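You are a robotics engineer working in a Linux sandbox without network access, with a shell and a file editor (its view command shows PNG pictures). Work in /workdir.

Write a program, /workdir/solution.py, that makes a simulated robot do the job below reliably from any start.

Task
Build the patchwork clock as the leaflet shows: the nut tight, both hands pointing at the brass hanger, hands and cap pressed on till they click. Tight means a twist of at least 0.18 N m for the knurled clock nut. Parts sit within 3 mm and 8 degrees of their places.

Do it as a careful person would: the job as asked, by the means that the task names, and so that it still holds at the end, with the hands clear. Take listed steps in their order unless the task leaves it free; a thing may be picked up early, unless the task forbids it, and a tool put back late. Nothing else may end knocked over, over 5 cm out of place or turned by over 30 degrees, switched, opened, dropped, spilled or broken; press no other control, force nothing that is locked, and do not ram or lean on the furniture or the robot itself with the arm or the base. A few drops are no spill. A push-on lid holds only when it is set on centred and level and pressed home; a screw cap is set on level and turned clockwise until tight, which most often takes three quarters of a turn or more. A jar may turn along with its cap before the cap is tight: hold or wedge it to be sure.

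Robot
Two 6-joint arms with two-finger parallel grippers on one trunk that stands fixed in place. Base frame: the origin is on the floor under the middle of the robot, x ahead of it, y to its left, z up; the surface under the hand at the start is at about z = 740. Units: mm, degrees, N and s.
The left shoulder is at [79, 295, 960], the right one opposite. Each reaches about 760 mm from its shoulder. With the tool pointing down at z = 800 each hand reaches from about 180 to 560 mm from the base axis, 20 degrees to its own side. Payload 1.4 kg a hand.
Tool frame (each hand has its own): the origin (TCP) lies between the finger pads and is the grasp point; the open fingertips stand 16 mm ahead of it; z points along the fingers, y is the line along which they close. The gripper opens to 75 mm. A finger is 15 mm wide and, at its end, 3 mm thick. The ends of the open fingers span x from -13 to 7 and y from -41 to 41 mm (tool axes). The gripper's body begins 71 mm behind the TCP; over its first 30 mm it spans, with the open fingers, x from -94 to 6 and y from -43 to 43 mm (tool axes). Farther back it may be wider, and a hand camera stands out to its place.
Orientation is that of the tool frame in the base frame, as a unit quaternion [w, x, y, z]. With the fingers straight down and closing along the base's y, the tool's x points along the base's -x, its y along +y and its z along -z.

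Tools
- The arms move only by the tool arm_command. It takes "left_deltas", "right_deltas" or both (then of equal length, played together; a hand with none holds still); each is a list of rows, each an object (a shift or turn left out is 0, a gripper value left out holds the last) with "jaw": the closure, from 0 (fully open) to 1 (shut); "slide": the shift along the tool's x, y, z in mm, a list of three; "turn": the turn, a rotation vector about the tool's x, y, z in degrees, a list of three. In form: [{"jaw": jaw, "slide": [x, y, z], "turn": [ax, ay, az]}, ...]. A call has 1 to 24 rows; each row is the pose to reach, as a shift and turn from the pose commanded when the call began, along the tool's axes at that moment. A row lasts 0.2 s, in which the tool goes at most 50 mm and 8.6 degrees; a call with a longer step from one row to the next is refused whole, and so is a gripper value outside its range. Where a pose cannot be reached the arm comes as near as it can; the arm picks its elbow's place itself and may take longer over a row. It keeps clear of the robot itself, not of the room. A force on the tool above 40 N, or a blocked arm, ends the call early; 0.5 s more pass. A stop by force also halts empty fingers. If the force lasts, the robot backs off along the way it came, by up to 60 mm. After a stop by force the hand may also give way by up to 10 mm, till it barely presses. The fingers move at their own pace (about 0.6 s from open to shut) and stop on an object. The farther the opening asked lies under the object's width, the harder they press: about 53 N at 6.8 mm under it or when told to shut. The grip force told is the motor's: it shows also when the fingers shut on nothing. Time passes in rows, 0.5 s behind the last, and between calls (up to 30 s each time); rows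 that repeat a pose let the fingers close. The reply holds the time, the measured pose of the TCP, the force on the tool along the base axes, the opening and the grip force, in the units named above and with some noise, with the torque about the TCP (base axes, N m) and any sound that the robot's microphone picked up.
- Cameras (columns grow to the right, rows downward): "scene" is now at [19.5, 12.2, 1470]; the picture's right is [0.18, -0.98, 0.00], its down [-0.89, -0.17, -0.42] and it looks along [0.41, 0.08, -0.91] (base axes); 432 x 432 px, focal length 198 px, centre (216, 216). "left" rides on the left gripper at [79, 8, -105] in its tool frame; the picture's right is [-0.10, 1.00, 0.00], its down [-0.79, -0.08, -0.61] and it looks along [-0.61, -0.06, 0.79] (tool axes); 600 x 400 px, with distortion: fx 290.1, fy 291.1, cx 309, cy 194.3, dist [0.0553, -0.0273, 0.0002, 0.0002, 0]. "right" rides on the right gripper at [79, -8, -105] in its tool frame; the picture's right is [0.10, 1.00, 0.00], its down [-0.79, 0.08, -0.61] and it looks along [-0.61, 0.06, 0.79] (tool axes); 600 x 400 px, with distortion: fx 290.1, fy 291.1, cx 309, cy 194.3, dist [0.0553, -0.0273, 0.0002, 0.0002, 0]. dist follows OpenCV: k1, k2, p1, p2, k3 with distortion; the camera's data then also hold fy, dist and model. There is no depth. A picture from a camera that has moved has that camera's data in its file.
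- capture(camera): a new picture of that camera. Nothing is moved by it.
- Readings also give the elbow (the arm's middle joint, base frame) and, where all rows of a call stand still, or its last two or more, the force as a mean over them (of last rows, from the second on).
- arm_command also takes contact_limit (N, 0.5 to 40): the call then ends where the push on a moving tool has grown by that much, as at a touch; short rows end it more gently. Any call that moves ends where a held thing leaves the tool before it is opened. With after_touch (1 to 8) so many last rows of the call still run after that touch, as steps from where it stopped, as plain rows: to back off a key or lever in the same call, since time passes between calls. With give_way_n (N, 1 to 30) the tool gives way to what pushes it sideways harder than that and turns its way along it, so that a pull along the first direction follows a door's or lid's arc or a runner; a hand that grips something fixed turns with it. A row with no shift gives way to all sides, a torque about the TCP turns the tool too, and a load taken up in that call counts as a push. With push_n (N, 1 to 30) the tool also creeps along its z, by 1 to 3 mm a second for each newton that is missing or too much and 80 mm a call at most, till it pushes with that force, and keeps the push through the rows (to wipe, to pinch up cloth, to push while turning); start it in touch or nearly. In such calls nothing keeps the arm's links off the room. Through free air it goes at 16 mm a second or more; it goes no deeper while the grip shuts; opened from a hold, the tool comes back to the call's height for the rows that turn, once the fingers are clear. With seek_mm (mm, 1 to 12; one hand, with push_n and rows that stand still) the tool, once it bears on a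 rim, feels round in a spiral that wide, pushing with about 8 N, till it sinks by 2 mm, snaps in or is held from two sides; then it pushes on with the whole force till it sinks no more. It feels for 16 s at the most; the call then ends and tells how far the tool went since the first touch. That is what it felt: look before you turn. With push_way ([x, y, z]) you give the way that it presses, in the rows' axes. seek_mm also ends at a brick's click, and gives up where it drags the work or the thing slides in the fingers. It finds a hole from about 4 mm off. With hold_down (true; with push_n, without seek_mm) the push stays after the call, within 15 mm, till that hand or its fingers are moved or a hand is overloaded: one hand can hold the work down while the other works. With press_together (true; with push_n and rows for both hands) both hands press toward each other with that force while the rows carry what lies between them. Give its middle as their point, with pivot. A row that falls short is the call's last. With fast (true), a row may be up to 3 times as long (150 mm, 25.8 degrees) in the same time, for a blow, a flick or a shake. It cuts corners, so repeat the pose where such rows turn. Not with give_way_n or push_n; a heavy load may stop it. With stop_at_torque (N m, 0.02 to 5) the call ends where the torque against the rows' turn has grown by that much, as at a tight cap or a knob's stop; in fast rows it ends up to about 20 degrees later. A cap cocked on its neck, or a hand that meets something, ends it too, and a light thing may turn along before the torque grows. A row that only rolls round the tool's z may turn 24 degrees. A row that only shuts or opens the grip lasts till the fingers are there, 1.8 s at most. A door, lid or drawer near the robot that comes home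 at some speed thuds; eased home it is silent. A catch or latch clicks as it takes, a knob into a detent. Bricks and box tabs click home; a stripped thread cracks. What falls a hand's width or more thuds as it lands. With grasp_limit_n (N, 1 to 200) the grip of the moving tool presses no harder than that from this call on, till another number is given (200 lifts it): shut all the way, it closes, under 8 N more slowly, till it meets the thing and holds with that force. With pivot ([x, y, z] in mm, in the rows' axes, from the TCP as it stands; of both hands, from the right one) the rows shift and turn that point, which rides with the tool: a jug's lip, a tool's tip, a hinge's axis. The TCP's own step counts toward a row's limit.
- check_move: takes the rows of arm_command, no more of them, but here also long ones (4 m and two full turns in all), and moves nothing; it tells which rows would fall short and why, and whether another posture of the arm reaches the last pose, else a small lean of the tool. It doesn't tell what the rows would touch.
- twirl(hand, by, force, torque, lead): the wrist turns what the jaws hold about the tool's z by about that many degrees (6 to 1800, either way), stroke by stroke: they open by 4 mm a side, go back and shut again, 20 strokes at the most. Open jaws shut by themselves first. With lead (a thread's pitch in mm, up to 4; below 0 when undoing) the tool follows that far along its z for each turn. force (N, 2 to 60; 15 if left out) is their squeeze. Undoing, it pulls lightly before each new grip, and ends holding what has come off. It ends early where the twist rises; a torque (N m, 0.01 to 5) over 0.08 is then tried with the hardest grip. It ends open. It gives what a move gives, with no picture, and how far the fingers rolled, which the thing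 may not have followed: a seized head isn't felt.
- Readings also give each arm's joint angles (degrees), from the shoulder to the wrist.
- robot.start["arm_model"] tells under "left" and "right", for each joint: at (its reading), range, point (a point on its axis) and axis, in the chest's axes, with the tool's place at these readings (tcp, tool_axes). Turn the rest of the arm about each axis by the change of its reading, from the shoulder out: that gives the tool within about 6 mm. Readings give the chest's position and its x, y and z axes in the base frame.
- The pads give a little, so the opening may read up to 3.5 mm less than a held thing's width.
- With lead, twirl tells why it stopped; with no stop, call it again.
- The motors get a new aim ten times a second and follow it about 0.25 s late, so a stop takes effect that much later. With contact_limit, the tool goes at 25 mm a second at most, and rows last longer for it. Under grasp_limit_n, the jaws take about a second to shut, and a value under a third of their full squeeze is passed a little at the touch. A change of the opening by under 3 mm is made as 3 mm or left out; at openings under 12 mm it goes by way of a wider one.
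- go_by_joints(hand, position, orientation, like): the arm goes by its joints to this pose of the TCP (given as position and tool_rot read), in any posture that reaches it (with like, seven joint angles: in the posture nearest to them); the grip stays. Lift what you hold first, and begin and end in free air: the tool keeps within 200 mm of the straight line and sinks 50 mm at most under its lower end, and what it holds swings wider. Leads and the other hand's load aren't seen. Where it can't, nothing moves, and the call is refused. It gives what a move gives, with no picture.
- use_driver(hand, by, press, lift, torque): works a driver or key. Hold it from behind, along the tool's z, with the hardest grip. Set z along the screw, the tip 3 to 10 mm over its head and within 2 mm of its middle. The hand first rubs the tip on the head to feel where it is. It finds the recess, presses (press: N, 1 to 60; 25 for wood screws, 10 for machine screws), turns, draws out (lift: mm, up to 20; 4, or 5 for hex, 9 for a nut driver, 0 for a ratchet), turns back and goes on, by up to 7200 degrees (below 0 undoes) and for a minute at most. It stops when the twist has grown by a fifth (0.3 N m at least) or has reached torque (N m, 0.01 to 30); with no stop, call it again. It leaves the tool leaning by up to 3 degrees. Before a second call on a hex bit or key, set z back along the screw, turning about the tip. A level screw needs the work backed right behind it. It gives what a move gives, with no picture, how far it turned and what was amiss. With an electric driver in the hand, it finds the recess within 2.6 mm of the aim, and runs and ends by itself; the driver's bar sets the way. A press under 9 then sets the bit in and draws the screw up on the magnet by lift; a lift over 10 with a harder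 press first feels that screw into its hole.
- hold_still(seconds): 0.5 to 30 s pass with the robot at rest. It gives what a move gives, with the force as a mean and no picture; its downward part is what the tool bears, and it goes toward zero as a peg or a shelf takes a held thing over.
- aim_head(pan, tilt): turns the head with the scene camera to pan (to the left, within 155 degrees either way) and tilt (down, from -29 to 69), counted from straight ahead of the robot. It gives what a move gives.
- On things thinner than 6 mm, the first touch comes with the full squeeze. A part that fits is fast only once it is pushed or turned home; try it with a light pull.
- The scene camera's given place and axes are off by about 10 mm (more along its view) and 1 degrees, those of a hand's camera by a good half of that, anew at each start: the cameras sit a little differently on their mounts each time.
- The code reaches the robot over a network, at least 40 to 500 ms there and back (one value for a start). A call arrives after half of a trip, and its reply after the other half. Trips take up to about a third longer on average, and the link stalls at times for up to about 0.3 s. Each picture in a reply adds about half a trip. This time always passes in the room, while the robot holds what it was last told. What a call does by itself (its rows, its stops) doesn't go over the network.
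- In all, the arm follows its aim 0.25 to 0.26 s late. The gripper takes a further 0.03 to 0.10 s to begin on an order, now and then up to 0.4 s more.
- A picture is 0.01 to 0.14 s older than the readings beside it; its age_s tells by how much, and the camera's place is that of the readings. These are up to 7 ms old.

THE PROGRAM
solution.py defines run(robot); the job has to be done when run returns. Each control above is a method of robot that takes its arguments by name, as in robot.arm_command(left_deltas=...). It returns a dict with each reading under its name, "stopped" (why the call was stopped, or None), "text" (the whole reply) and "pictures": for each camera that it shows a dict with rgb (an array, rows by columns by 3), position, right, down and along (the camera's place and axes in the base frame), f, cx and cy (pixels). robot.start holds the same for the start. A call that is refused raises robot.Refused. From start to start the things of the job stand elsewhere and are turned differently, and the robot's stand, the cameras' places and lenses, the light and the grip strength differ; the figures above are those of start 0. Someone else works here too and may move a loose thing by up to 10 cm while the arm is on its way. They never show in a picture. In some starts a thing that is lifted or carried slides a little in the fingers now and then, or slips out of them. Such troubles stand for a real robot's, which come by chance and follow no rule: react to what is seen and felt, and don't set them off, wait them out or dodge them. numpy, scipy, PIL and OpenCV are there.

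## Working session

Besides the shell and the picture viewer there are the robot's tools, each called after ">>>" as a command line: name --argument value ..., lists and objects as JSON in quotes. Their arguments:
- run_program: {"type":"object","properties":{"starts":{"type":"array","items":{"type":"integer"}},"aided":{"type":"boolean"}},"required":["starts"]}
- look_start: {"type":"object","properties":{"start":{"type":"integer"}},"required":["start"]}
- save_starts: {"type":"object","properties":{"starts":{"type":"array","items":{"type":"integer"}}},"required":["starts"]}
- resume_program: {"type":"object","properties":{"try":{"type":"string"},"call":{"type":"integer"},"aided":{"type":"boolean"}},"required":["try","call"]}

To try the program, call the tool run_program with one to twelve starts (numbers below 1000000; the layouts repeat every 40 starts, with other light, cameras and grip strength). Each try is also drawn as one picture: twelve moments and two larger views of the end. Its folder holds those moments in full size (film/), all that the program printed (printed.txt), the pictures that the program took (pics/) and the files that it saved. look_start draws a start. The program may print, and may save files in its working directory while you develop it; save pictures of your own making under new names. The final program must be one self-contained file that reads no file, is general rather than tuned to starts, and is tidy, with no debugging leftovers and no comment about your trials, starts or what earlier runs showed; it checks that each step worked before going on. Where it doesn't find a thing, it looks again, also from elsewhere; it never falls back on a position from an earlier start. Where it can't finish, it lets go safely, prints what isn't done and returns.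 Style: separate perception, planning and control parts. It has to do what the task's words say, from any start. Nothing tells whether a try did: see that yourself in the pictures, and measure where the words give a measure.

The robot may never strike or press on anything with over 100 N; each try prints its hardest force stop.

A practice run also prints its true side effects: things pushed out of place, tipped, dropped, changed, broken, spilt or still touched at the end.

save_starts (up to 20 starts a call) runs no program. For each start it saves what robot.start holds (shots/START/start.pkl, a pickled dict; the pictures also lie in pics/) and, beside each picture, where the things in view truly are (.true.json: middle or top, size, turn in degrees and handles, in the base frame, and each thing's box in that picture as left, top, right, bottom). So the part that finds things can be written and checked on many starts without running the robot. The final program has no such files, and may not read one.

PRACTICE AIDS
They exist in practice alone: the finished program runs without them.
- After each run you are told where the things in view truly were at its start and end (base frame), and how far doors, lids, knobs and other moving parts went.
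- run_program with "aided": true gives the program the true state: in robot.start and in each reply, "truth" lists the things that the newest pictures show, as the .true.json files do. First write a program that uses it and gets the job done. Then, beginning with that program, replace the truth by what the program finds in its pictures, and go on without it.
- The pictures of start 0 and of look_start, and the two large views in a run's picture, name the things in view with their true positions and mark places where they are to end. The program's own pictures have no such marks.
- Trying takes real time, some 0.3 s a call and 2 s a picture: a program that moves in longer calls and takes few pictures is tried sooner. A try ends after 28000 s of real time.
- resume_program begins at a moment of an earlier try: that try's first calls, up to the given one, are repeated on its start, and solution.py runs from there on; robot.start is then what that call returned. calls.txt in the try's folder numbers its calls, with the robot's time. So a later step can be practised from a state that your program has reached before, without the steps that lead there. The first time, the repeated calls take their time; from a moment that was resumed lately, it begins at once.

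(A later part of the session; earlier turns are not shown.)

```bash
cd /workdir; cat src/f_task.py | tail -n +341
```

```text
        if not blindly:
            self.scene.loose.append(Part(hold.kind, level_pose([*hold.where.p[:2], TABLE_HEIGHT], hold.where.yaw)))
        self.release(12)

    # ---------------------------------------------------------------- fitting parts

    def enter(self, mouth, point, clearance, span):
        """Rests the held part on the rim of a mouth and slides it to and fro, until a point of it sinks in."""
        hold, arm, scene = self.hold, self.hold.arm, self.scene
        search, pull, start, end = Search(clearance), 1.2, None, None
        tip, rim = hold.pose(point), scene.plate(mouth(point))[2]

        def offset():
            return scene.plate.inverse()(hold.where(point)) - mouth(point)

        arm.sink(tip, rim - 4)
        for _ in range(self.STROKES):
            if offset()[2] > -2.8:
                self.observe()
            here = offset()
            if here[2] > -1.4:
                rim = arm.tool(tip)[2] - here[2]
            elif arm.tool(tip)[2] < rim - 1.1:
                return
            if start is not None and max(start[2], here[2]) < 1.5:
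                search.rule_out(start, here)
                shortfall = (end - here)[:2] @ (end - start)[:2] / flat_distance(end, start)
                pull = np.clip(pull + 0.15 * shortfall, 0.4, 2.6)
            handy = scene.plate.R.T @ np.cross(UP, hold.where(point) - arm.kin.base)
            start, end = here, search.next_stroke(here, handy / np.linalg.norm(handy), span)
            if here[2] > 1.5 and flat_distance(here, (0, 0)) > 1:
                end = np.zeros(3)
            arm.drag(hold.pose(point), scene.plate.R[:, :2] @ (end - start)[:2], pull)
        raise Trouble(f"the {hold.kind.name} does not go in")

    def fit_petal(self, seat, stance):
        hold, arm, scene = self.hold, self.hold.arm, self.scene
        held_seat = scene.level_plate.inverse() @ stance.pose
        slot = np.array([-6.8 if held_seat.tilt > 1 else 3.7, 0, 0])
        mouth = held_seat.raised(RIB_HEIGHT - held_seat(slot)[2])
        neighbours = [other for _, other in scene.built if flat_distance(other.p, seat.p) < 30]
        aside = sum((seat.p - other.p) / 20 + 2.5 * seat.R[:, 0] for other in neighbours)
        self.travel(arm, hold.tool_for((scene.plate @ mouth.shifted(aside)).raised(18)))
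        self.observe(near=False)
        arm.line(hold.tool_for(scene.plate @ mouth.shifted(aside).raised(2.5)), 4)
        self.enter(mouth, slot, 0.4, 2.0)
        arm.sink(hold.pose(slot), scene.plate(seat(slot))[2] - 3)
        self.release(6)
        view = arm.look()
        scene.built.append((hold.kind, seat))
        self.sight_plate(view, near=True)
        if not self.is_seated(view, scene.plate, hold.kind, seat):
            raise Trouble(f"the {hold.kind.name} does not seem to sit on its rib")

    def thread_on(self, stance):
        """Brings the held part over the shaft and down over each of the steps that its hole fits."""
        hold, arm, scene = self.hold, self.hold.arm, self.scene
        turn, middle = scene.level_plate.R.T @ stance.pose.R, np.zeros(3)
        self.travel(arm, hold.tool_for(scene.plate @ Pose(UP * (SHAFT_HEIGHT + 17), turn)))
        self.observe(near=False)
        for height in (9, 3):
            arm.line(hold.tool_for(scene.plate @ Pose(UP * (SHAFT_HEIGHT + height), turn)), 3, free=height > 5)
            self.observe()
        steps = [(hold.kind.hole - radius, top) for radius, top in SHAFT_STEPS if radius < hold.kind.hole]
        self.lower_to(next(top for clearance, top in steps if clearance < 1.8) + 1.5)
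        for clearance, top in steps:
            if self.height_held() > top + 4:
                self.lower_to(top + 1.5)
            if self.height_held() > top - 1:
                self.enter(Pose(UP * top, turn), middle, max(clearance, 0.35), 1.8)

    def lower_to(self, height):
        """Takes the held part slowly down along the shaft."""
        hold = self.hold
        hold.arm.line(hold.arm.tool.shifted(self.scene.plate(UP * height) - hold.where.p), 1.6, free=False)

    def fit_on_shaft(self, seat, stance):
        hold, arm, scene, kind = self.hold, self.hold.arm, self.scene, self.hold.kind
        self.thread_on(stance)
        if kind is MEDALLION:
            self.lower_to(seat.p[2] - 3)
            if self.height_held() > seat.p[2] + 3:
                raise Trouble("the medallion does not go down to the petals")
        elif kind is NUT:
            arm.twist(hold.pose.p, -40, 8)
        else:
            if self.push_till_click(arm, hold.pose.p):
                scene.fast.add(kind)
            arm.let_up(hold.pose.p)
        scene.built.append((kind, seat))
        self.release()

    def push_till_click(self, arm, point):
        """Presses a point of the tool down harder and harder; tells whether something clicked."""
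        arm.sounds = ""
        for force in range(5, 36, 3):
            arm.press(point, -force * UP)
            if "click" in arm.sounds:
                return True
        return False

    def press_on(self, kind):
        """Presses a part that sits on the shaft home with both fingertips."""
        scene = self.scene
        stance = plan_press(scene, self.arms, kind)
        if stance is None:
            raise Trouble(f"the {kind.name} is out of reach")
        arm, start = stance.arm, scene.level_plate.inverse() @ stance.tool
        tips = stance.tool.inverse()(stance.pose(UP * kind.height))
        self.use(arm)
        self.travel(arm, (scene.plate @ start).raised(HOVER), stance.grip.span)
        self.sight_plate(arm.look())
        for height in (22, 8):
            arm.line((scene.plate @ start).raised(height), 3)
            self.sight_plate(arm.look(), near=True)
            arm.poise(tips, scene.plate(start(tips)), (height - 3, height + 3), 0.8)
        arm.sink(tips, scene.plate(start(tips))[2] - 2)
        clicked = self.push_till_click(arm, tips)
        arm.let_up(tips)
        arm.rise(HOVER)
        if not clicked:
            raise Trouble(f"the {kind.name} does not click")
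        scene.fast.add(kind)

    def grip_nut(self, stance):
        """Centres the open fingers on the nut on the shaft and shuts them; gives the nut's middle on the tool."""
        arm, scene = stance.arm, self.scene
        self.sight_plate(arm.look(), near=True)
        place = scene.plate(UP * NUT_GRIP_HEIGHT)
        arm.poise(stance.grip.tool.inverse().p, place, (-1.8, 1.8), 2.0)
        arm.squeeze(200)
        if abs(arm.opening - 2 * NUT.radius + 1.5) > 3:
            raise Trouble("the fingers missed the nut")
        return arm.tool.inverse()(place) * [1, 0, 1]

    def snug_up(self, arm, middle):
        """Turns the gripped nut on by a few degrees at a time; tells whether it resists as a tight one does."""
        arm.press(middle, -self.NUT_PRESS * UP)
        for _ in range(5):
            if arm.kin.margin(arm.q) < 8:
                break
            arm.twist(middle, -7, self.NUT_PRESS)
            if arm.twist_felt > self.NUT_TWIST:
                return True
        return False

    def tighten(self):
        """Turns the nut stroke by stroke, pressing the plate onto the table, until it is tight."""
        scene = self.scene
        stance, stroke = plan_strokes(scene, self.arms)
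        if stance is None:
            raise Trouble("the nut is out of reach")
        arm, start = stance.arm, scene.level_plate.inverse() @ stance.tool
        self.use(arm)
        self.travel(arm, (scene.plate @ start).raised(HOVER), 40)
        self.sight_plate(arm.look())
        arm.line((scene.plate @ start).raised(1), 4)
        for _ in range(3000 // stroke):
            middle, first = self.grip_nut(stance), arm.tool
            arm.press(middle, -self.NUT_PRESS * UP)
            try:
                arm.twist(middle, -stroke, self.NUT_PRESS, stop_at_torque=0.2)
            except Stopped:
                arm.get_in_step()
                if self.snug_up(arm, middle):
                    break
            arm.relax()
            arm.open(40)
            back = (bearing(first.R[:, 1]) - bearing(arm.tool.R[:, 1]) + 60) % 360 - 60
            arm.twist(middle, back, shift=scene.plate(start(middle)) - arm.tool(middle))
        else:
            raise Trouble("the nut does not go tight")
        arm.relax()
        arm.open(40)
        arm.rise(HOVER)
        scene.fast.add(NUT)

    def slide_plate(self, place):
        """Takes the plate by its middle and slides it over the table."""
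        scene = self.scene
        stances = plan_slide(scene, self.arms, place)
        if stances is None:
            raise Trouble("the plate is out of reach")
        arm, grip = stances[0].arm, stances[0].grip
        on_plate = scene.level_plate.inverse() @ stances[0].tool
        self.use(arm)
        self.travel(arm, stances[0].tool.raised(HOVER + 8), min(grip.span + 26, FULL_OPENING))
        self.sight_plate(arm.look())
        arm.line((scene.plate @ on_plate).raised(3), 4)
        self.sight_plate(arm.look(), near=True)
        arm.poise(FINGERTIP, (scene.plate @ on_plate)(FINGERTIP), (0.0, 3.5), 1.2)
        arm.squeeze(30)
        if abs(arm.opening - grip.span + 1) > 3:
            raise Trouble("the fingers missed the middle of the plate")
        held, shift = arm.tool.inverse() @ scene.plate, (place - scene.plate.p) * [1, 1, 0]
        arm.line(arm.tool.shifted(shift * (1 + 5 / np.linalg.norm(shift))), 4, free=False)
        scene.plate, scene.reserved = arm.tool @ held, []
        arm.relax()
        arm.open(grip.span + 18)
        arm.rise(HOVER + 8)
        self.review_plate()

    def height_held(self):
        return (self.scene.plate.inverse() @ self.hold.where).p[2]

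    def is_seated(self, view, plate, kind, seat):
        pose = plate @ seat
        behind = self.scene.screens(plate, kind, pose, view.camera.p)
        fit = fit_part(view, kind, pose, [1.5, 1.5, 3, 4, 4, 3], behind, (8, 4, 2))
        off = pose.inverse() @ fit.pose
        return fit.agreement > 0.5 and np.linalg.norm(off.p) < 2.2 and off.tilt < 4

    def plan(self, kind, seats):
        """The best next carry that the robot's own body is not in the way of."""
        scene = self.scene
        while True:
            plan = plan_carry(scene, self.arms, [part for part in scene.loose if part.kind is kind], seats)
            if plan is None:
                raise Trouble(f"the {kind.name} is out of reach")
            self.use(plan.start.arm)
            blocked = [s for s in (plan.start, plan.end) if s.cramp
                       and not s.arm.can_reach([s.hover, s.tool.raised(18), s.tool.shifted([-4, 0, -3])], s.grip.opening)]
            if not blocked:
                return plan
            scene.blocked += blocked

    def carry(self, kind):
        """Takes a part of this kind to its seat, or to a place from which that can be done."""
        if self.scene.missing(kind):
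            self.search(kind)
            if not self.scene.free_seats(kind):
                return
        self.carry_out(self.plan(kind, self.scene.free_seats(kind)))

    def carry_out(self, plan):
        self.haven = plan.start.pose if plan.part.on_table else plan.end.pose
        self.pick(plan.part, plan.start)
        if plan.seat is None:
            self.set_down(plan.end.pose, blindly=not plan.part.on_table or plan.end.pose.tilt > 1)
        elif plan.part.kind.is_petal:
            self.fit_petal(plan.seat, plan.end)
        else:
            self.fit_on_shaft(plan.seat, plan.end)

    def make_room(self):
        """Does one thing toward a better place for the plate, if it needs one; tells whether it did."""
        scene = self.scene
        place, in_the_way = plan_shift(scene)
        if place is None:
            return False
        scene.reserved = [place]
        for part in in_the_way:
            plan = plan_righting(scene, part, pick_stances(scene, self.arms, part))
            if plan:
                self.carry_out(plan)
                return True
        self.slide_plate(place)
        return True

    def free_hands(self):
        """Backs both hands out of whatever they were doing; a part still held goes back onto the table."""
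        for arm in self.arms:
            if not arm.in_step:
                arm.get_in_step()
            hold = self.hold if self.hold and self.hold.arm is arm else None
            if hold and not hold.is_empty:
                arm.rise(max(FACE_HEIGHT + SHAFT_HEIGHT + 8 - hold.where.p[2], 10) if not hold.kind.is_petal else 15)
                self.set_down(self.haven, blindly=True)
            elif hold:
                self.last_seen, self.hold = hold.where, None
            if arm.tool(FINGERTIP)[2] < FACE_HEIGHT + SHAFT_HEIGHT + 10:
                if arm.opening < FULL_OPENING - 5:
                    arm.open(arm.opening + 6)
                arm.rise(HOVER)

    def work_on(self, kind):
        """Does the next thing toward finishing a step."""
        if self.scene.free_seats(kind):
            if not self.make_room():
                self.carry(kind)
        elif kind is NUT:
            self.tighten()
        else:
            self.press_on(kind)

    def build(self):
        """Works on the first unfinished step until all are done, sorting things out after each setback."""
        turns, disturbed = dict.fromkeys(KINDS, 0), False
        while self.scene.unfinished():
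            kind = self.scene.unfinished()[0]
            turns[kind] += 1
            if turns[kind] > self.TURNS * kind.count:
                raise Trouble(f"there is no headway with the {kind.name}")
            try:
                if disturbed:
                    self.free_hands()
                    self.review_plate()
                    disturbed = False
                if kind is self.scene.unfinished()[0]:
                    self.work_on(kind)
            except Trouble as trouble:
                print(f"{trouble}; trying again")
                disturbed = disturbed or not isinstance(trouble, Moved)


def run(robot):
    builder = Builder(robot)
    builder.take_stock()
    builder.build()
```

```bash
cd /workdir; cat src/d_planning.py
```

```text
# ======================================================================== planning

HOVER = 42.0            # height from which a part or a seat is looked at before going down to it
SIGHT_LINE = np.array([-0.33, 0.0, 0.944])      # in tool axes, from the camera past the fingers
NUT_GRIP_HEIGHT = 23.5  # of the fingertips over the plate while they turn the nut
RELAY_COST = 14.0       # what setting a part down and gripping it anew is worth, in the units of a stance's cost


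class Part:
    """A loose part and where it was last seen."""

    def __init__(self, kind, pose):
        self.kind, self.pose = kind, pose

    @property
    def on_table(self):
        return self.pose.p[2] < TABLE_HEIGHT + 6 and self.pose.tilt < 4


class Heights:
    """A map of how high things stand, each grown sideways by a margin."""

    CELL = 2.0

    def __init__(self, solids, margin):
        self.grid = np.full((500, 900), TABLE_HEIGHT, np.float32)
        for solid in sorted(solids, key=lambda s: s[:, 2].max()):
            outline, top = cv2.convexHull(self.cells(solid)[:, ::-1].astype(np.int32)), float(solid[:, 2].max())
            cv2.fillConvexPoly(self.grid, outline, top)
            cv2.polylines(self.grid, [outline], True, top, max(int(2 * margin / self.CELL), 1))

    def cells(self, points):
        return np.clip(np.round(points[:, :2] / self.CELL).astype(int) + [0, 450], 0, [499, 899])

    def clearance(self, points):
        return float((points[:, 2] - self.grid[tuple(self.cells(points).T)]).min())


class Scene:
    """What is known of the table: the plate, the parts built onto it, and the loose parts."""

    def __init__(self):
        self.plate = None
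        self.built = []
        self.fast = set()                               # the kinds that are screwed tight or have clicked home
        self.loose = []
        self.blocked = []                               # stances that the robot's body is in the way of
        self.spread = np.zeros((0, 2), np.float32)     # points on the table, around which it is known to go on
        self.reserved = []                              # places that the plate is to be slid to

    @property
    def level_plate(self):
        return level_pose([*self.plate.p[:2], FACE_HEIGHT], self.plate.yaw)

    @property
    def safe_x(self):
        """How far out the tool may cross the table without nearing the leaflet behind the plate."""
        return 440.0 if self.plate is None else self.plate.p[0] + 60

    def plate_solids(self, bare=False):
        if self.plate is None:
            return []
        on_it = [] if bare else RIBS + [solid for kind, seat in self.built for solid in kind.at(seat)]
        return [self.level_plate(solid) for solid in [PLATE_DISC, HANGER, *SHAFT, *on_it]]

    def solids(self, without=None, bare=False):
        return self.plate_solids(bare) + [s for p in self.loose if p is not without for s in p.kind.at(p.pose)]

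    def screens(self, plate, kind, pose, eye):
        """The solids on a plate that may hide from an eye some of a part in this pose."""
        level = plate.inverse()(pose.p)[2]
        if not kind.is_petal:
            solids = [cylinder(radius, level + kind.height, top, 12) for radius, top in SHAFT_STEPS
                      if top > level + kind.height]
            solids += [solid for other, seat in self.built if seat.p[2] > level + 3 for solid in other.at(seat)]
        else:
            solids = SHAFT + [solid for other, seat in self.built for solid in other.at(seat) if not other.is_petal
                              or level < 13 and flat_distance(plate(seat.p), eye) < flat_distance(pose.p, eye) - 4]
        return [plate(solid) for solid in solids]

    def missing(self, kind):
        """How many parts of a kind are unaccounted for."""
        return kind.count - sum(part.kind is kind for part in self.loose) - sum(k is kind for k, _ in self.built)

    def free_seats(self, kind):
        return [seat for seat in SEATS[kind] if all(seat is not taken for _, taken in self.built)]

    def unfinished(self):
        """The kinds that are not yet in place and, where they should be, fast."""
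        return [kind for kind in KINDS if self.free_seats(kind) or (kind in FASTENERS and kind not in self.fast)]

    def alike(self, kind):
        """The solids of the known things that have this kind's colour."""
        placed = [(k, self.level_plate @ seat) for k, seat in self.built] + [(p.kind, p.pose) for p in self.loose]
        fixed = [self.level_plate(solid) for solid in (HANGER, *SHAFT)]
        return fixed + [solid for k, pose in placed if k.colour == kind.colour for solid in k.at(pose)]

    def free_spots(self, part):
        """Places between the things seen on the table that leave room around this part."""
        hull = cv2.convexHull(self.spread)
        spots = []
        for x in np.arange(250.0, self.safe_x + 60, 20):
            for y in np.arange(-420.0, 480, 20):
                room = min([flat_distance((x, y), other.pose.p) - other.kind.radius
                            for other in self.loose if other is not part]
                           + [flat_distance((x, y), place) - PLATE_RADIUS - 20 for place in (self.plate.p, *self.reserved)]
                           + [flat_distance((x, y), self.plate(HANGER.mean(0))) - 20]) - part.kind.radius
                if room > 12 and cv2.pointPolygonTest(hull, (x, y), True) > (part.kind.radius - 30):
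                    spots.append((np.array([x, y, TABLE_HEIGHT]), room))
        return spots


def body_clearance(kin, q):
    """Roughly how far the hand is from being held off by the robot's platform or by the foot of its own arm."""
    centres = kin.forward(q - kin.offsets)(HAND_SPHERES[:, :3])
    beyond = abs(centres - KEEP_OUT_MIDDLE) - KEEP_OUT_HALF_SIZE
    platform = np.linalg.norm(np.maximum(beyond, 0), axis=1) + np.minimum(beyond.max(1), 0)
    foot = np.hypot(np.linalg.norm((centres - kin.base)[:, :2], axis=1), np.maximum(centres[:, 2] - 975, 0))
    return float(min((platform - HAND_SPHERES[:, 3]).min(), (foot - HAND_SPHERES[:, 4]).min()))


class Grip:
    """The tool's pose in a part's frame; the tool leans about the closing line, which lies in the part's plane.

    line: the middle, the bearing and the length of that line; tips: their height over the part's underside;
    exact: whether the grip serves to fit the part.
    """

    def __init__(self, line, lean, tips=0.0, exact=True):
        middle, across, self.span = line
        self.lean, self.tips, self.exact = lean, tips, exact
        self.opening = min(self.span + 14, FULL_OPENING)
        leaning = rot_y(-lean) @ TOOL_DOWN
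        self.tool = level_pose([*middle, 0], across - 90) @ Pose(self.offset(leaning), leaning)

    def offset(self, leaning):
        pad = PAD_OUTLINE @ leaning.T
        lowest, chord = pad[:, 2].argmin(), 5.0 if self.span > 30 else 3.5
        ends = [np.interp(pad[lowest, 2] + chord, side[:, 2], side[:, 0]) for side in (pad[lowest::-1], pad[lowest:])]
        return [-np.mean(ends), 0, self.tips - pad[lowest, 2]]


class Pinch(Grip):
    """A grip from any side, with the ends of the pads at a height in the part, for a part that lies anyhow."""

    def offset(self, leaning):
        return UP * self.tips - leaning @ [-0.5, 0, 11.5]


def closing_lines(kind):
    """The lines along which the fingers can close on a part: those that serve to fit it, and the others."""
    if kind.is_round:
        return [((0, 0), 90, 2 * kind.radius)], []
    if kind.is_hand:
        return ([((0, 0), way + skew, 18.0) for way in (90, -90) for skew in (0, -20, 20)],
                [((0, 0), way + skew, 18.0) for way in (0, 180) for skew in (-45, -22, 0, 22, 45)])
    crosswise = [((-3.2, 5.6), 24, 57.5), ((14.9, 1.0), 75, 36.3)]
    return ([((0, 0), way, 58.9) for way in (0, 180)],
            [((x, y * side), way + across * side, span)
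             for (x, y), across, span in crosswise for side in (1, -1) for way in (0, 180)])


def grips_of(kind):
    """To be fitted, a petal is held by its top half, so that the inner finger stays clear of its neighbours."""
    best, others = closing_lines(kind)
    grips = [Grip(line, lean, 2.0, False) for line in others for lean in (-25, -15, 0, 25, 35, 40, 45)]
    for line, lean in itertools.product(best, range(-25, 46, 5)):
        if kind.is_petal:
            grips.append(Grip(line, lean, *((5.3, True) if 15 <= lean <= 35 else (2.0, False))))
        else:
            grips.append(Grip(line, lean))
    return grips


GRIPS = {kind: grips_of(kind) for kind in KINDS}
PINCHES = {kind: [Pinch(line, lean, kind.height / 2, False) for line in sum(closing_lines(kind), [])
                  for lean in range(-180, 180, 10)] for kind in KINDS}


class Stance:
    """An arm with a grip on a part in a given pose. Its cost is infinite where the arm can't do that."""

    def __init__(self, scene, arm, kind, pose, grip):
        self.arm, self.pose, self.grip = arm, pose, grip
        self.tool = pose @ grip.tool
        self.cost = np.inf
        lean, slope = -np.degrees(np.arcsin(np.clip(self.tool.R[2, :2], -1, 1)))
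        if self.tool.R[2, 2] > -0.6 or abs(slope) > 40 or pose.p[1] * arm.kin.sign > 140:
            return
        self.q = arm.kin.inverse(self.tool)
        if arm.kin.margin(self.q) < 5:
            return
        above = arm.kin.inverse(self.tool.raised(15))
        if arm.kin.margin(above) < 4:
            return
        self.cramp = max(20 - min(body_clearance(arm.kin, q) for q in (self.q, above)), 0)
        if self.cramp > 28 or any(arm is other.arm and np.linalg.norm(self.tool.step_to(other.tool)) < 2
                                  for other in scene.blocked):
            return
        body = self.tool(BODY_CLOUD)
        overhang = max(body[:, 0].max() - max(scene.safe_x + 90, pose.p[0] + 45), 0)
        overhang += max(abs(body[:, 1]).max() - max(520, abs(pose.p[1]) + 45), 0)
        sight = self.tool(arm.mount.p) - pose.p
        screened = max(PLATFORM_CORNER[0] + 20 - (pose.p + sight * (PLATFORM_CORNER[2] - pose.p[2]) / sight[2])[0], 0)
        self.cost = (0.3 * screened + 0.2 * abs(lean - (20 if kind.is_petal else 5)) + 0.3 * abs(slope) + 0.5 * overhang
                     + 3 * (not grip.exact) + 0.4 * max(14 - arm.kin.margin(self.q), 0) + 0.5 * max(-36 - self.q[2], 0)
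                     + 0.01 * abs(self.q[5]) + 0.03 * self.cramp ** 2)

    @property
    def hover(self):
        return self.tool.shifted([min(self.cramp, 25), 0, HOVER])

    def is_clear(self, heights, opening):
        fingers = np.vstack(finger_points(FINGER_CLOUD, opening))
        return heights.clearance(self.tool(fingers)) > -2 and heights.clearance(self.tool(BODY_CLOUD)) > 6


def turns_of(kind, pose, step=15):
    """The poses that are as good as this one."""
    return [pose @ level_pose([0, 0, 0], yaw) for yaw in range(0, 360, step)] if kind.is_round else [pose]


def stances(scene, arms, kind, poses, grips, heights, opening=None):
    found = [Stance(scene, arm, kind, pose, grip) for arm in arms for pose in poses for grip in grips]
    return sorted((s for s in found if s.cost < np.inf and s.is_clear(heights, opening or s.grip.opening)),
                  key=lambda s: s.cost)


def pick_stances(scene, arms, part):
    for bare, margin in ((False, 3), (False, 0), (True, 0)):
        heights = Heights(scene.solids(without=part, bare=bare), margin)
        grips = (GRIPS if part.on_table else PINCHES)[part.kind]
        found = stances(scene, arms, part.kind, turns_of(part.kind, part.pose), grips, heights)
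        if found:
            return found
    return []


def seat_stances(scene, arms, kind, seat):
    """Ways to hold a part at its seat. A petal that is out of level reach is canted, its near end first."""
    heights = Heights(scene.solids(bare=True), 1)
    grips = [grip for grip in GRIPS[kind] if grip.exact]
    pose = scene.level_plate @ seat
    for cant in (0, 3, 6, 9) if kind.is_petal else (0,):
        poses = [pose @ Pose([0, 0, 29 * np.sin(np.radians(cant))], rot_y(-cant))] if cant else turns_of(kind, pose)
        found = stances(scene, arms, kind, poses, grips, heights, grips[0].span + 3)
        if found:
            return found
    return []


class Plan:
    """One carry: a part goes from a stance to its seat or, with no seat, to a better place on the table."""

    def __init__(self, part, start, end, seat, cost):
        self.part, self.start, self.end, self.seat, self.cost = part, start, end, seat, cost


def best_pair(starts, ends):
    cheapest = {}
    for end in ends:
        cheapest.setdefault((end.arm, end.grip), end)
    pairs = [(start, cheapest[start.arm, start.grip]) for start in starts if (start.arm, start.grip) in cheapest]
    return min(pairs, key=lambda pair: pair[0].cost + 2 * pair[1].cost, default=None)


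def plan_relay(scene, part, starts, ends):
    """Where to set a part down so that one of the best grips for its seat can take it up."""
    def distinct(options, limit):
        chosen = {}
        for option in options:
            chosen.setdefault((option.arm, option.grip), option)
        return list(chosen.values())[:limit]

    kind, heights = part.kind, Heights(scene.solids(without=part), 8)
    ends = distinct([end for end in ends if end.cost < ends[0].cost + 3], 3)
    starts = distinct([start for start in starts if start.arm is ends[0].arm], 2) + distinct(starts, 3)

    def awkwardness(spot, room):
        return (sum(abs(flat_distance(spot, s.arm.kin.base) - 350) for s in (starts[-1], ends[0]))
                + 0.3 * flat_distance(spot, part.pose.p) - 3 * min(room, 45))

    best = None
    for count, (spot, _) in enumerate(sorted(scene.free_spots(part), key=lambda s: awkwardness(*s))[:150]):
        if best and count > 10:
            break
        poses = [level_pose(spot, yaw) for yaw in range(0, 360, 20)]
        for group in [poses] if kind.is_round else [[pose] for pose in poses]:
            downs, ups = ([(Stance(scene, s.arm, kind, pose, s.grip), s) for s in side for pose in group]
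                          for side in (starts, ends))
            downs, ups = ([(here.cost + there.cost, here, there) for here, there in side
                           if here.cost < np.inf and here.is_clear(heights, here.grip.opening)]
                          for side in (downs, ups))
            if downs and ups:
                (down_cost, down, start), (up_cost, _, _) = (min(side, key=lambda o: o[0]) for side in (downs, ups))
                if best is None or down_cost + 2 * up_cost < best.cost:
                    best = Plan(part, start, down, None, down_cost + 2 * up_cost)
    return best


def plan_righting(scene, part, starts):
    """Where to set down a part that lies anyhow, turned as near to upright as the hand can lean."""
    kind, heights = part.kind, Heights(scene.solids(without=part), 8)
    options = [(start.cost + 0.25 * abs(lean) + 0.4 * tilt + 0.6 * max(tilt - 35, 0), index, lean)
               for index, start in enumerate(starts) for lean in range(-35, 41, 5)
               for tilt in [abs(wrap(start.grip.lean - lean))]]
    spots = scene.free_spots(part)
    for cost, index, lean in sorted(options)[:40]:
        start = starts[index]
        arm, grip = start.arm, start.grip
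        turned = Pose(R=rot_y(-lean) @ TOOL_DOWN @ grip.tool.R.T)
        pads = (turned @ grip.tool)(np.vstack(finger_points(PAD_OUTLINE, grip.span)))
        turned = turned.raised(-np.vstack([pads, *kind.at(turned)])[:, 2].min())
        spots.sort(key=lambda s: abs(flat_distance(s[0], arm.kin.base) - 330) + 0.3 * flat_distance(s[0], part.pose.p)
                   - 3 * min(s[1], 45))
        poses = [level_pose(spot, yaw) @ turned for spot, _ in spots[:12] for yaw in range(0, 360, 30)]
        downs = stances(scene, [arm], kind, poses, [grip], heights)
        if downs:
            return Plan(part, start, downs[0], None, cost)
    return None


def plan_carry(scene, arms, parts, seats):
    """The next carry for these alike parts and their free seats; None if there is no way."""
    starts = {part: pick_stances(scene, arms, part) for part in parts}
    for part in parts:
        plan = None if part.on_table else plan_righting(scene, part, starts[part])
        if plan:
            return plan
    parts = [part for part in parts if part.on_table]
    if not parts:
        return None
    ends = {seat: seat_stances(scene, arms, parts[0].kind, seat) for seat in seats}
    options = []
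    for part in filter(starts.get, parts):
        for seat in filter(ends.get, seats):
            relay_cost = starts[part][0].cost + 2 * ends[seat][0].cost + RELAY_COST
            options.append((relay_cost - 2 * ends[seat][0].cost, part, seat, None))
            pair = best_pair(starts[part], ends[seat])
            if pair:
                options.append((pair[0].cost + 2 * (pair[1].cost - ends[seat][0].cost), part, seat, pair))

    def with_the_rest(option):
        rest = [other[0] for other in options if other[1] is not option[1] and other[2] is not option[2]]
        return 1.01 * option[0] + min(rest, default=0)

    for cost, part, seat, pair in sorted(options, key=with_the_rest):
        plan = Plan(part, *pair, seat, cost) if pair else plan_relay(scene, part, starts[part], ends[seat])
        if plan:
            return plan
    return None


def plan_shift(scene):
    """A better place for a plate that is hard to reach or crowds a part, and the parts to clear away first."""
    now = scene.level_plate
    parts = [(part, np.vstack(part.kind.at(part.pose))[:, :2]) for part in scene.loose if part.on_table]
    hanger = now.R[:2, 0] * 108

    def crowded(place, gap):
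        return [part for part, points in parts
                if np.linalg.norm(points - place, axis=1).min() < PLATE_RADIUS + gap
                or np.linalg.norm(points - place - hanger, axis=1).min() < 12 + gap]

    stuck = crowded(now.p[:2], 2)

    def cost(place, gap=12):
        return (max(place[0] - 470, 320 - place[0], abs(place[1]) - 250, 0) + 0.15 * flat_distance(place, now.p)
                + sum(60 if part in stuck else 25 for part in crowded(place, gap)))

    if cost(now.p[:2], 2) < 22:
        return None, []
    best = min((now.p[:2] + [x, y] for x in range(-120, 81, 5) for y in range(-80, 81, 10) if np.hypot(x, y) >= 20),
               key=cost)
    if cost(best) > cost(now.p[:2], 2) - 15:
        return None, []
    return np.r_[best, FACE_HEIGHT], [part for part in crowded(best, 12) if part not in stuck]


def plan_slide(scene, arms, place):
    """The stances between which the plate can be slid to a place, held by its shaft or by the medallion on it."""
    span, tips = (2 * SHAFT_STEPS[-1][0], 14.0) if scene.free_seats(MEDALLION) else (2 * MEDALLION.radius, 13.0)
    heights, options = Heights([solid for kind, seat in scene.built if kind.is_hand
                                for solid in kind.at(scene.level_plate @ seat)], 2), []
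    for arm, lean, pose in itertools.product(arms, range(-20, 41, 10), turns_of(NUT, scene.level_plate, 30)):
        grip = Grip(((0, 0), 90, span), lean, tips)
        pair = [Stance(scene, arm, NUT, at, grip) for at in (pose, Pose(place, pose.R))]
        if pair[0].is_clear(heights, grip.opening):
            options.append((pair[0].cost + pair[1].cost, *pair))
    cost, start, end = min(options, key=lambda option: option[0])
    return (start, end) if cost < np.inf else None


def plan_press(scene, arms, kind):
    """The stance in which both fingertips stand on top of a part on the shaft, on either side of the shaft."""
    span = 2.0 if kind is CAP else 2 * kind.hole + 3
    grips = [Grip(((0, 0), 90, span), lean, kind.height) for lean in (-5, 0, 5, 10)]
    found = stances(scene, arms, kind, turns_of(NUT, scene.level_plate @ SEATS[kind][0]), grips,
                    Heights([s for part in scene.loose for s in part.kind.at(part.pose)], 3), span)
    return min(found, key=lambda stance: stance.cost + abs(stance.grip.lean), default=None)


def plan_strokes(scene, arms):
    """The stance from which the nut can be turned clockwise the farthest, and by how many degrees."""
    heights, best = Heights(scene.solids(bare=True), 1), (-np.inf, None, 0)
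    seat = scene.level_plate.raised(NUT_GRIP_HEIGHT)
    for arm, grip in itertools.product(arms, GRIPS[NUT]):
        ring = [Stance(scene, arm, NUT, seat @ level_pose([0, 0, 0], -yaw), grip) for yaw in range(0, 360, 10)]
        good = [s.cost < 25 and s.cramp < 8 and arm.kin.margin(s.q) > 9 and s.is_clear(heights, 40) for s in ring]
        for first in np.flatnonzero(good):
            run = [ring[first]]
            while len(run) < 19 and good[(first + len(run)) % 36]:
                if abs(ring[(first + len(run)) % 36].q - run[-1].q).max() > 25:
                    break
                run.append(ring[(first + len(run)) % 36])
            worth = 10 * len(run) - 2 * abs(grip.lean) - 2 * np.mean([stance.cost for stance in run])
            if worth > best[0] and len(run) > 3:
                best = (worth, run[0], 10 * (len(run) - 1))
    return best[1:]


class Search:
    """Where a seat's mouth may truly lie around the place at which it is seen, given the strokes that missed it."""

    def __init__(self, clearance):
        steps = np.linspace(-3, 3, 41)
        self.spots = np.array([[x, y] for x in steps for y in steps])
        self.clearance = clearance
        self.odds = 1 / (1 + np.square(self.spots).sum(1) / 1.5) ** 3

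    def passed(self, start, end):
        """How surely a stroke finds the mouth, for each place where it may lie."""
        stroke = (end - start)[:2]
        along = np.clip((self.spots - start[:2]) @ stroke / (stroke @ stroke + 1e-6), 0, 1)
        return ramp(self.clearance - np.linalg.norm(start[:2] + np.outer(along, stroke) - self.spots, axis=1), 0, 0.8)

    def rule_out(self, start, end):
        self.odds *= 1 - 0.75 * self.passed(start, end)

    def next_stroke(self, start, handy, span):
        """The best end for a stroke, about a span from the middle; strokes along the handy way go the truest."""
        def promise(end):
            stroke = (end - start)[:2]
            return (self.odds @ self.passed(start, end)) * (1 + abs(stroke @ handy[:2]) / (np.linalg.norm(stroke) + 1))
        return max((span * rot_z(angle)[:, 0] for angle in range(0, 360, 8)), key=promise)


def view_poses(scene, arm, target, distance, lowest):
    """Tool poses, with their joints, from which a point shows in the free upper part of the picture."""
    found = []
    for lean in range(-20, 51, 10):
        for roll in range(-90, 91, 30):
            for aside in (-20, 0, 20):
                R = rot_z(bearing(target - arm.kin.base)) @ rot_x(aside) @ rot_y(-lean) @ rot_z(roll) @ TOOL_DOWN
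                tool = Pose(target - distance * R @ SIGHT_LINE - R @ arm.mount.p, R)
                q = arm.kin.inverse(tool)
                if (arm.kin.margin(q) > 8 and tool.p[2] > lowest and body_clearance(arm.kin, q) > 25
                        and 190 < tool.p[0] < scene.safe_x and -90 < -arm.kin.sign * tool.p[1] < 470):
                    slant = np.degrees(np.arccos(-(R @ SIGHT_LINE)[2]))
                    found.append((slant + 0.25 * abs(roll) + 0.3 * abs(aside), tool, q))
    return [(tool, q) for _, tool, q in sorted(found, key=lambda f: f[0])]


def varied(poses, count, trait):
    """Of (tool, joints) pairs, the first and those that differ the most from it and from each other in a trait."""
    chosen = poses[:1]
    while len(chosen) < min(count, len(poses)):
        chosen.append(max(poses, key=lambda pose: min(np.linalg.norm(trait(*pose) - trait(*c)) for c in chosen)))
    return [tool for tool, _ in sorted(chosen, key=lambda pose: pose[1][5])]


def air_path(scene, arm, goal, load):
    """Joint waypoints to a tool pose that keep the gripper, and the points of its load, over everything."""
    kin, start = arm.kin, arm.tool
    corners = [start, goal]
    if flat_distance(start.p, goal.p) > 110:
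        corners[1:1] = [pose.shifted([np.clip(x, 300, scene.safe_x) - x, 0, 0])
                        for pose, x in ((pose, pose(FINGERTIP)[0]) for pose in (start, goal))]
    joints = [arm.q] + [kin.nearest(pose, FINGERTIP) for pose in corners[1:]]
    poses = []
    for a, b, qa, qb in zip(corners, corners[1:], joints, joints[1:]):
        steps = int(max(np.linalg.norm(a.p - b.p) / 20, abs(qb - qa).max() / 6)) + 1
        for share in np.linspace(0, 1, steps + 1)[bool(poses):]:
            pose = kin.forward(qa + (qb - qa) * share)
            poses.append(pose.shifted(a(FINGERTIP) + (b(FINGERTIP) - a(FINGERTIP)) * share - pose(FINGERTIP)))
    heights = Heights(scene.solids(), 22)
    cloud = np.vstack([gripper_cloud(arm.opening), *load])
    need = np.array([max(14 - heights.clearance(pose(cloud)), 0) for pose in poses])
    apart = abs(np.subtract.outer(np.arange(len(poses)), np.arange(len(poses))))
    lift = np.maximum(need - 12 * np.maximum(apart - 2, 0), 0).max(1)
    poses = ([poses[0].raised(h) for h in np.arange(8, lift[0], 8)] + [p.raised(h) for p, h in zip(poses, lift)]
             + [poses[-1].raised(h) for h in np.arange(0, lift[-1], 8)[::-1]])
    return [kin.nearest(pose, FINGERTIP) for pose in poses]
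```

```bash
cd /workdir; head -300 src/c_perception.py
```

```text
# ======================================================================== perception

# colour: hue, hue tolerance, least saturation, least and greatest value, all relative to the bare table
COLOURS = {"red": (0, 10, 0.36, 0.10, 9), "yellow": (51, 12, 0.42, 0.25, 9), "green": (116, 32, 0.26, 0.05, 9),
           "blue": (221, 20, 0.20, 0.10, 9), "purple": (269, 22, 0.22, 0.10, 9), "pink": (336, 14, 0.13, 0.15, 9),
           "brass": (35, 12, 0.55, 0.08, 1.2), "orange": (19, 10, 0.45, 0.08, 9), "wood": (39, 17, 0.14, 0.35, 9),
           "cream": (48, 28, 0.045, 0.80, 9)}


def ramp(x, middle, width):
    return np.clip((x - middle) / width + 0.5, 0, 1)


def sample(image, uv):
    uv = np.asarray(uv, np.float32)
    return cv2.remap(image, uv[..., 0], uv[..., 1], cv2.INTER_LINEAR, borderMode=cv2.BORDER_REPLICATE)


def fill_hulls(outlines, shape):
    out = np.zeros(shape, np.uint8)
    for uv in outlines:
        cv2.fillConvexPoly(out, cv2.convexHull(np.round(np.clip(uv, -3000, 3000) * 8).astype(np.int32)), 1, shift=3)
    return out


def table_colour(rgb, guess=None):
    """The colour of the bare table: the commonest light grey in the picture."""
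    pixels = rgb[:260:4, ::4].reshape(-1, 3).astype(float) + 1
    white = np.ones(3) if guess is None else guess / guess.mean()
    for tolerance in ((0.22, 0.10, 0.05) if guess is None else (0.07,)):
        balanced = pixels / white
        grey = pixels[(np.ptp(balanced, axis=1) < tolerance * balanced.max(1)) & (balanced.min(1) > 75)]
        if len(grey) < 150:
            return np.full(3, 190.0) if guess is None else guess
        colour = np.median(grey, axis=0)
        white = colour / colour.mean()
    return colour


class View:
    """A hand camera's picture, with the joint readings and the poses of the tool and the camera."""

    def __init__(self, picture, reading, tool, mount, opening, white):
        self.fx, self.fy = picture["f"], picture.get("fy", picture["f"])
        self.cx, self.cy = picture["cx"], picture["cy"]
        self.dist = np.array(picture.get("dist", np.zeros(5)), float)
        self.picture, self.raw = picture, picture["rgb"]
        self.size = np.array(self.raw.shape[1::-1])
        self.reading, self.opening = reading, opening
        self.place(tool, mount)
        level = table_colour(self.raw, white).mean() / white.mean()
        self.rgb = (self.raw / (white * level)).astype(np.float32)
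        self.hsv = cv2.cvtColor(cv2.GaussianBlur(self.rgb, (0, 0), 0.6), cv2.COLOR_RGB2HSV)

    def place(self, tool, mount):
        self.tool, self.camera = tool, tool @ mount
        columns, rows = (np.arange(1.5, size, 4) for size in self.size)
        spots = self.on_plane(np.stack(np.meshgrid(columns, rows), -1), PLATFORM_CORNER[2])
        platform = (spots[:, 0] < PLATFORM_CORNER[0] + 3) & (abs(spots[:, 1]) < PLATFORM_CORNER[1])
        self.platform = cv2.resize(platform.reshape(len(rows), -1).astype(np.uint8), self.raw.shape[1::-1]) > 0

    def local(self, points):
        return (np.asarray(points, float) - self.camera.p) @ self.camera.R

    def lens(self, X):
        """Pixels of points given in the camera's axes."""
        depth = np.maximum(X[..., 2], 5.0)
        x, y = X[..., 0] / depth, X[..., 1] / depth
        r2 = np.minimum(x * x + y * y, 2.2)
        k1, k2, p1, p2, k3 = self.dist
        gain = 1 + r2 * (k1 + r2 * (k2 + r2 * k3))
        return np.stack([self.fx * (x * gain + 2 * p1 * x * y + p2 * (r2 + 2 * x * x)) + self.cx,
                         self.fy * (y * gain + p1 * (r2 + 2 * y * y) + 2 * p2 * x * y) + self.cy], -1)

    def project(self, points):
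        return self.lens(self.local(points))

    def rays(self, uv):
        matrix = np.array([[self.fx, 0, self.cx], [0, self.fy, self.cy], [0, 0, 1]])
        flat = cv2.undistortPoints(np.asarray(uv, float).reshape(-1, 1, 2), matrix, self.dist).reshape(-1, 2)
        return np.c_[flat, np.ones(len(flat))] @ self.camera.R.T

    def on_plane(self, uv, height):
        """Where the rays of these pixels meet a level plane; far away for rays that miss it."""
        rays = self.rays(uv)
        return self.camera.p + rays * ((height - self.camera.p[2]) / np.minimum(rays[:, 2:], -0.02))

    def inside(self, uv, border=4):
        return np.all((uv > border) & (uv < self.size - 1 - border), axis=-1)

    def mask(self, solids, grow=0):
        """The pixels that convex solids, given in the room's frame, cover."""
        out = fill_hulls([self.project(solid) for solid in solids], self.raw.shape[:2])
        if grow:
            out = cv2.dilate(out, cv2.getStructuringElement(cv2.MORPH_ELLIPSE, (2 * grow + 1,) * 2))
        return out > 0

    def hidden(self, solids=(), grow=3):
        """The pixels behind the robot's platform, the gripper or the given solids."""
        return self.platform | self.mask([self.tool(s) for s in gripper_solids(self.opening)] + list(solids), grow)

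    def covered(self, mask, uv):
        ij = np.clip(np.round(uv).astype(int), 0, self.size - 1)
        return mask[ij[..., 1], ij[..., 0]]

    def likeness(self, colour):
        """For each pixel, from 0 to 1, how much it looks like this colour."""
        hue, saturation, value = np.moveaxis(self.hsv, 2, 0)
        if colour == "black":
            return (1 - ramp(value, 0.48, 0.3)) * (1 - ramp(saturation * value, 0.13, 0.08))
        if colour == "dark":
            around = cv2.blur(cv2.morphologyEx(value, cv2.MORPH_CLOSE, np.ones((35, 35))), (15, 15))
            return 1 - ramp(value / (around + 0.01), 0.62, 0.6)
        centre, tolerance, least, darkest, lightest = COLOURS[colour]
        like = ramp(tolerance - abs(wrap(hue - centre)), 0, 0.6 * tolerance) * ramp(saturation, least, 0.7 * least)
        like *= ramp(value, darkest, 0.1) * (1 - ramp(value, lightest, 0.2))
        if colour == "cream":
            like *= 1 - ramp(saturation, 0.25, 0.06)
        return like


def outline_samples(view, solid, pose, spacing):
    """Points along a convex solid's outline in the picture: in its own frame, as pixels, and outward normals."""
    X = view.local(pose(solid))
    flat = X[:, :2] / np.maximum(X[:, 2:], 5.0) * view.fx
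    corners = cv2.convexHull(flat.astype(np.float32), returnPoints=False, clockwise=False).ravel()
    ring = np.r_[corners, corners[0]]
    run = np.r_[0, np.cumsum(np.linalg.norm(np.diff(flat[ring], axis=0), axis=1))]
    at = np.linspace(0, run[-1], int(np.clip(run[-1] / spacing, 8, 250)), endpoint=False) + 0.3
    edge = np.clip(np.searchsorted(run, at) - 1, 0, len(corners) - 1)
    along = solid[ring[edge + 1]] - solid[ring[edge]]
    points = solid[ring[edge]] + along * ((at - run[edge]) / (np.diff(run)[edge] + 1e-9))[:, None]
    uv = view.project(pose(points))
    tangent = view.project(pose(points + 0.01 * along)) - uv
    tangent /= np.linalg.norm(tangent, axis=1, keepdims=True) + 1e-12
    return points, uv, np.c_[tangent[:, 1], -tangent[:, 0]]


def find_edges(view, likeness, uv, normals, reach):
    """How far along each normal the likeness ends (pixels), and whether it clearly does."""
    step = 0.25
    offsets = np.arange(-reach - 2, reach + 2 + step, step)
    path = uv[:, None] + normals[:, None] * offsets[None, :, None]
    like, colour = sample(likeness, path), sample(view.rgb, path)
    fall = like[:, :-16] - like[:, 16:]
    slope = np.linalg.norm(colour[:, 11:-5] - colour[:, 5:-11], axis=2)
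    offsets = offsets[8:-8]
    best = (np.maximum(fall, 0) * slope * (1.1 - like[:, 16:]) ** 2 * (1 - 0.3 * abs(offsets) / reach)).argmax(1)
    rows = np.arange(len(uv))
    peak = slope[rows, best]
    weight = np.maximum(slope - 0.6 * peak[:, None], 0) * (abs(offsets - offsets[best][:, None]) < 1.3)
    shift = (weight * offsets).sum(1) / (weight.sum(1) + 1e-9)
    return shift, (fall[rows, best] > 0.24) & (peak > 0.04) & (best > 0) & (best < len(offsets) - 1)


class Feature:
    """A convex solid whose outline shows against a different colour, unless the given pixels hide it."""

    def __init__(self, solid, likeness, hidden, spacing=2.5):
        self.solid, self.likeness, self.hidden, self.spacing = solid, likeness, hidden, spacing


class Fit:
    """A fitted pose, the share of the visible outline that agrees with it, and how firmly it is fixed."""

    def __init__(self, pose, agreement=0.0, points=0, visible=0.0, information=None):
        self.pose, self.agreement, self.points, self.visible = pose, agreement, points, visible
        self.information = np.zeros((6, 6)) if information is None else information


def match_outlines(view, features_at, pose, reach):
    """Model points, the edge pixels found for them, their normals, and the counts in view and in all."""
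    found, in_view, total = [], 0, 0
    for feature in features_at(pose):
        points, uv, normals = outline_samples(view, feature.solid, pose, feature.spacing)
        total += len(uv)
        keep = view.inside(uv) & ~view.covered(feature.hidden, uv)
        if not keep.any():
            continue
        points, uv, normals = points[keep], uv[keep], normals[keep]
        in_view += len(uv)
        shift, clear = find_edges(view, feature.likeness, uv, normals, reach)
        edges = uv + normals * shift[:, None]
        clear &= ~view.covered(feature.hidden, edges)
        found.append(np.c_[points, edges, normals][clear])
    found = np.vstack(found) if found else np.zeros((0, 7))
    return found[:, :3], found[:, 3:5], found[:, 5:], in_view, total


def fit_outlines(view, features_at, start, spread, reaches=(6, 3, 2), axes=np.eye(3)):
    """Refines a pose until the features' outlines lie on the picture's edges.

    spread: how far it may lie from the start, as three shifts (mm) and three turns (degrees) along the axes.
    """
    pixel_noise = 0.7
    both = np.kron(np.eye(2), axes)
    stiffness = both @ np.diag(1 / np.square(spread)) @ both.T
    pose, fit = start, Fit(start)
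    for reach in reaches:
        points, edges, normals, in_view, total = match_outlines(view, features_at, pose, reach)
        if len(points) < 6:
            return Fit(pose, visible=in_view / max(total, 1))

        def misfit(trial):
            return ((view.project(trial(points)) - edges) * normals).sum(1)

        for scale in (reach / 2, reach / 3, reach / 4):
            error = misfit(pose)
            J = np.column_stack([(misfit(pose.nudged(0.02 * axis)) - error) / 0.02 for axis in np.eye(6)])
            weight = 1 / (1 + (error / scale) ** 2) / pixel_noise ** 2
            information = J.T @ (J * weight[:, None])
            pull = J.T @ (weight * error) + stiffness @ start.step_to(pose)
            pose = pose.nudged(-np.linalg.solve(information + stiffness, pull))
        agreeing = int((abs(misfit(pose)) < 0.9).sum())
        fit = Fit(pose, agreeing / in_view, agreeing, in_view / total, information)
    return fit


def part_features(view, kind, hidden):
    """A function that lists the outlines of a part at a given pose."""
    like = view.likeness(kind.colour)
    if kind is MEDALLION:
        like = np.maximum(like, ramp(view.hsv[..., 2], 1.0, 0.3) * (view.hsv[..., 1] < 0.25)).astype(np.float32)
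        face = cylinder(kind.radius, kind.height, kind.height, 36)
        hole = cylinder(kind.hole, kind.height, kind.height, 16)
        return lambda pose: [Feature(face, like, hidden, 3.5), Feature(hole, 1 - like, hidden, 1.2)]

    def features_at(pose):
        if len(kind.solids) == 1:
            return [Feature(kind.solids[0], like, hidden, 2.5 if kind.is_petal else 1.5)]
        hub, blade = kind.solids
        return [Feature(hub, like, hidden | view.mask([pose(blade)], 2), 1.2),
                Feature(blade, like, hidden | view.mask([pose(hub)], 2))]
    return features_at


def fit_part(view, kind, start, spread, behind=(), reaches=(6, 3, 2), axes=np.eye(3)):
    """Fits a part near a given pose; behind: solids that may hide some of it."""
    return fit_outlines(view, part_features(view, kind, view.hidden(behind, 2)), start, spread, reaches, axes)


def fit_plate(view, start, spread, built=(), others=(), reaches=(6, 3, 2)):
    """Fits the plate by its rim, hanger, bare ribs and seated petals.

    built: the kinds and seats of the parts on it; others: solids in the room that may hide some of it.
    """
    petals = [(kind, seat) for kind, seat in built if kind.is_petal]
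    petals.sort(key=lambda petal: np.linalg.norm(start(petal[1].p) - view.camera.p))
    middle = SHAFT + [solid for kind, seat in built if not kind.is_petal for solid in kind.at(seat)]
    like = {colour: view.likeness(colour) for colour in {"wood", "dark", "brass"} | {k.colour for k, _ in petals}}

    def features_at(pose):
        hidden = view.hidden([pose(solid) for solid in middle] + list(others))
        features = []
        for kind, seat in petals:
            features.append(Feature(seat(PETAL_BODY), like[kind.colour], hidden, 5))
            hidden = hidden | view.mask([pose(seat(PETAL_BODY))], 2)
        return features + [Feature(rib, like["dark"], hidden) for rib in RIBS] + [
            Feature(PLATE_DISC, like["wood"], hidden | view.mask([pose(HANGER)], 3), 5),
            Feature(HANGER, like["brass"], hidden | view.mask([pose(PLATE_DISC)], 3), 4)]
    return fit_outlines(view, features_at, start, spread, reaches)


def find_plate(view, around, reach, built=()):
    """Looks for the plate within reach of a point: a coloured disc on the bare table, then its turn."""
    cell, hidden = 4.0, view.hidden()
    steps = np.arange(-reach - 120, reach + 121, cell)
    grid = np.stack(np.meshgrid(around[0] + steps, around[1] + steps, [FACE_HEIGHT], indexing="ij"), -1)[:, :, 0]

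    def evidence(image, points):
        uv = view.project(points)
        seen = view.inside(uv) & ~view.covered(hidden, uv)
        return (2 * sample(image, uv.reshape(-1, uv.shape[-2], 2)).reshape(seen.shape) - 1) * seen

    radius = np.hypot(*np.meshgrid(*[np.arange(-120, 121, cell)] * 2))
    pattern = ((radius > 35) & (radius < 90)) - 1.3 * ((radius > 101) & (radius < 120))
    scores = cv2.matchTemplate(evidence(ramp(view.hsv[..., 1], 0.14, 0.08), grid).astype(np.float32),
                               pattern.astype(np.float32), cv2.TM_CCORR) / abs(pattern).sum()
    marks = [("brass", np.array([[x, y, -2] for x in (103, 110, 117) for y in (-7, 7)]))]
    for rib, seat in zip(RIBS, PETAL_SEATS):
        seated = [kind.colour for kind, place in built if place is seat]
        marks.append((seated[0], seat([[0, 0, 11], [15, 0, 11]])) if seated
                     else ("dark", seat([[-1, 0, 4], [9, 0, 4]])))
    like = {colour: cv2.GaussianBlur(view.likeness(colour), (0, 0), 1.5) for colour, _ in marks}
    shifts = np.array([[x, y, 0] for x in range(-9, 10, 3) for y in range(-9, 10, 3)])
    turns = np.array([rot_z(yaw) for yaw in range(0, 360, 3)])
    best = None
    for _ in range(3):
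        row, column = np.unravel_index(scores.argmax(), scores.shape)
        if scores[row, column] < 0.25:
            break
        scores[max(row - 15, 0):row + 15, max(column - 15, 0):column + 15] = -1
        middles = grid[row + 30, column + 30] + shifts
        votes = sum(evidence(like[colour], middles[:, None, None] + points @ turns.transpose(0, 2, 1)).sum(2)
                    for colour, points in marks)
        shift, turn = np.unravel_index(votes.argmax(), votes.shape)
        fit = fit_plate(view, Pose(middles[shift], turns[turn]), [20, 20, 20, 5, 5, 5], built, (), (8, 5, 3, 2))
        if fit.agreement > 0.55 and fit.visible > 0.3 and (best is None or fit.points > best.points):
            best = fit
```

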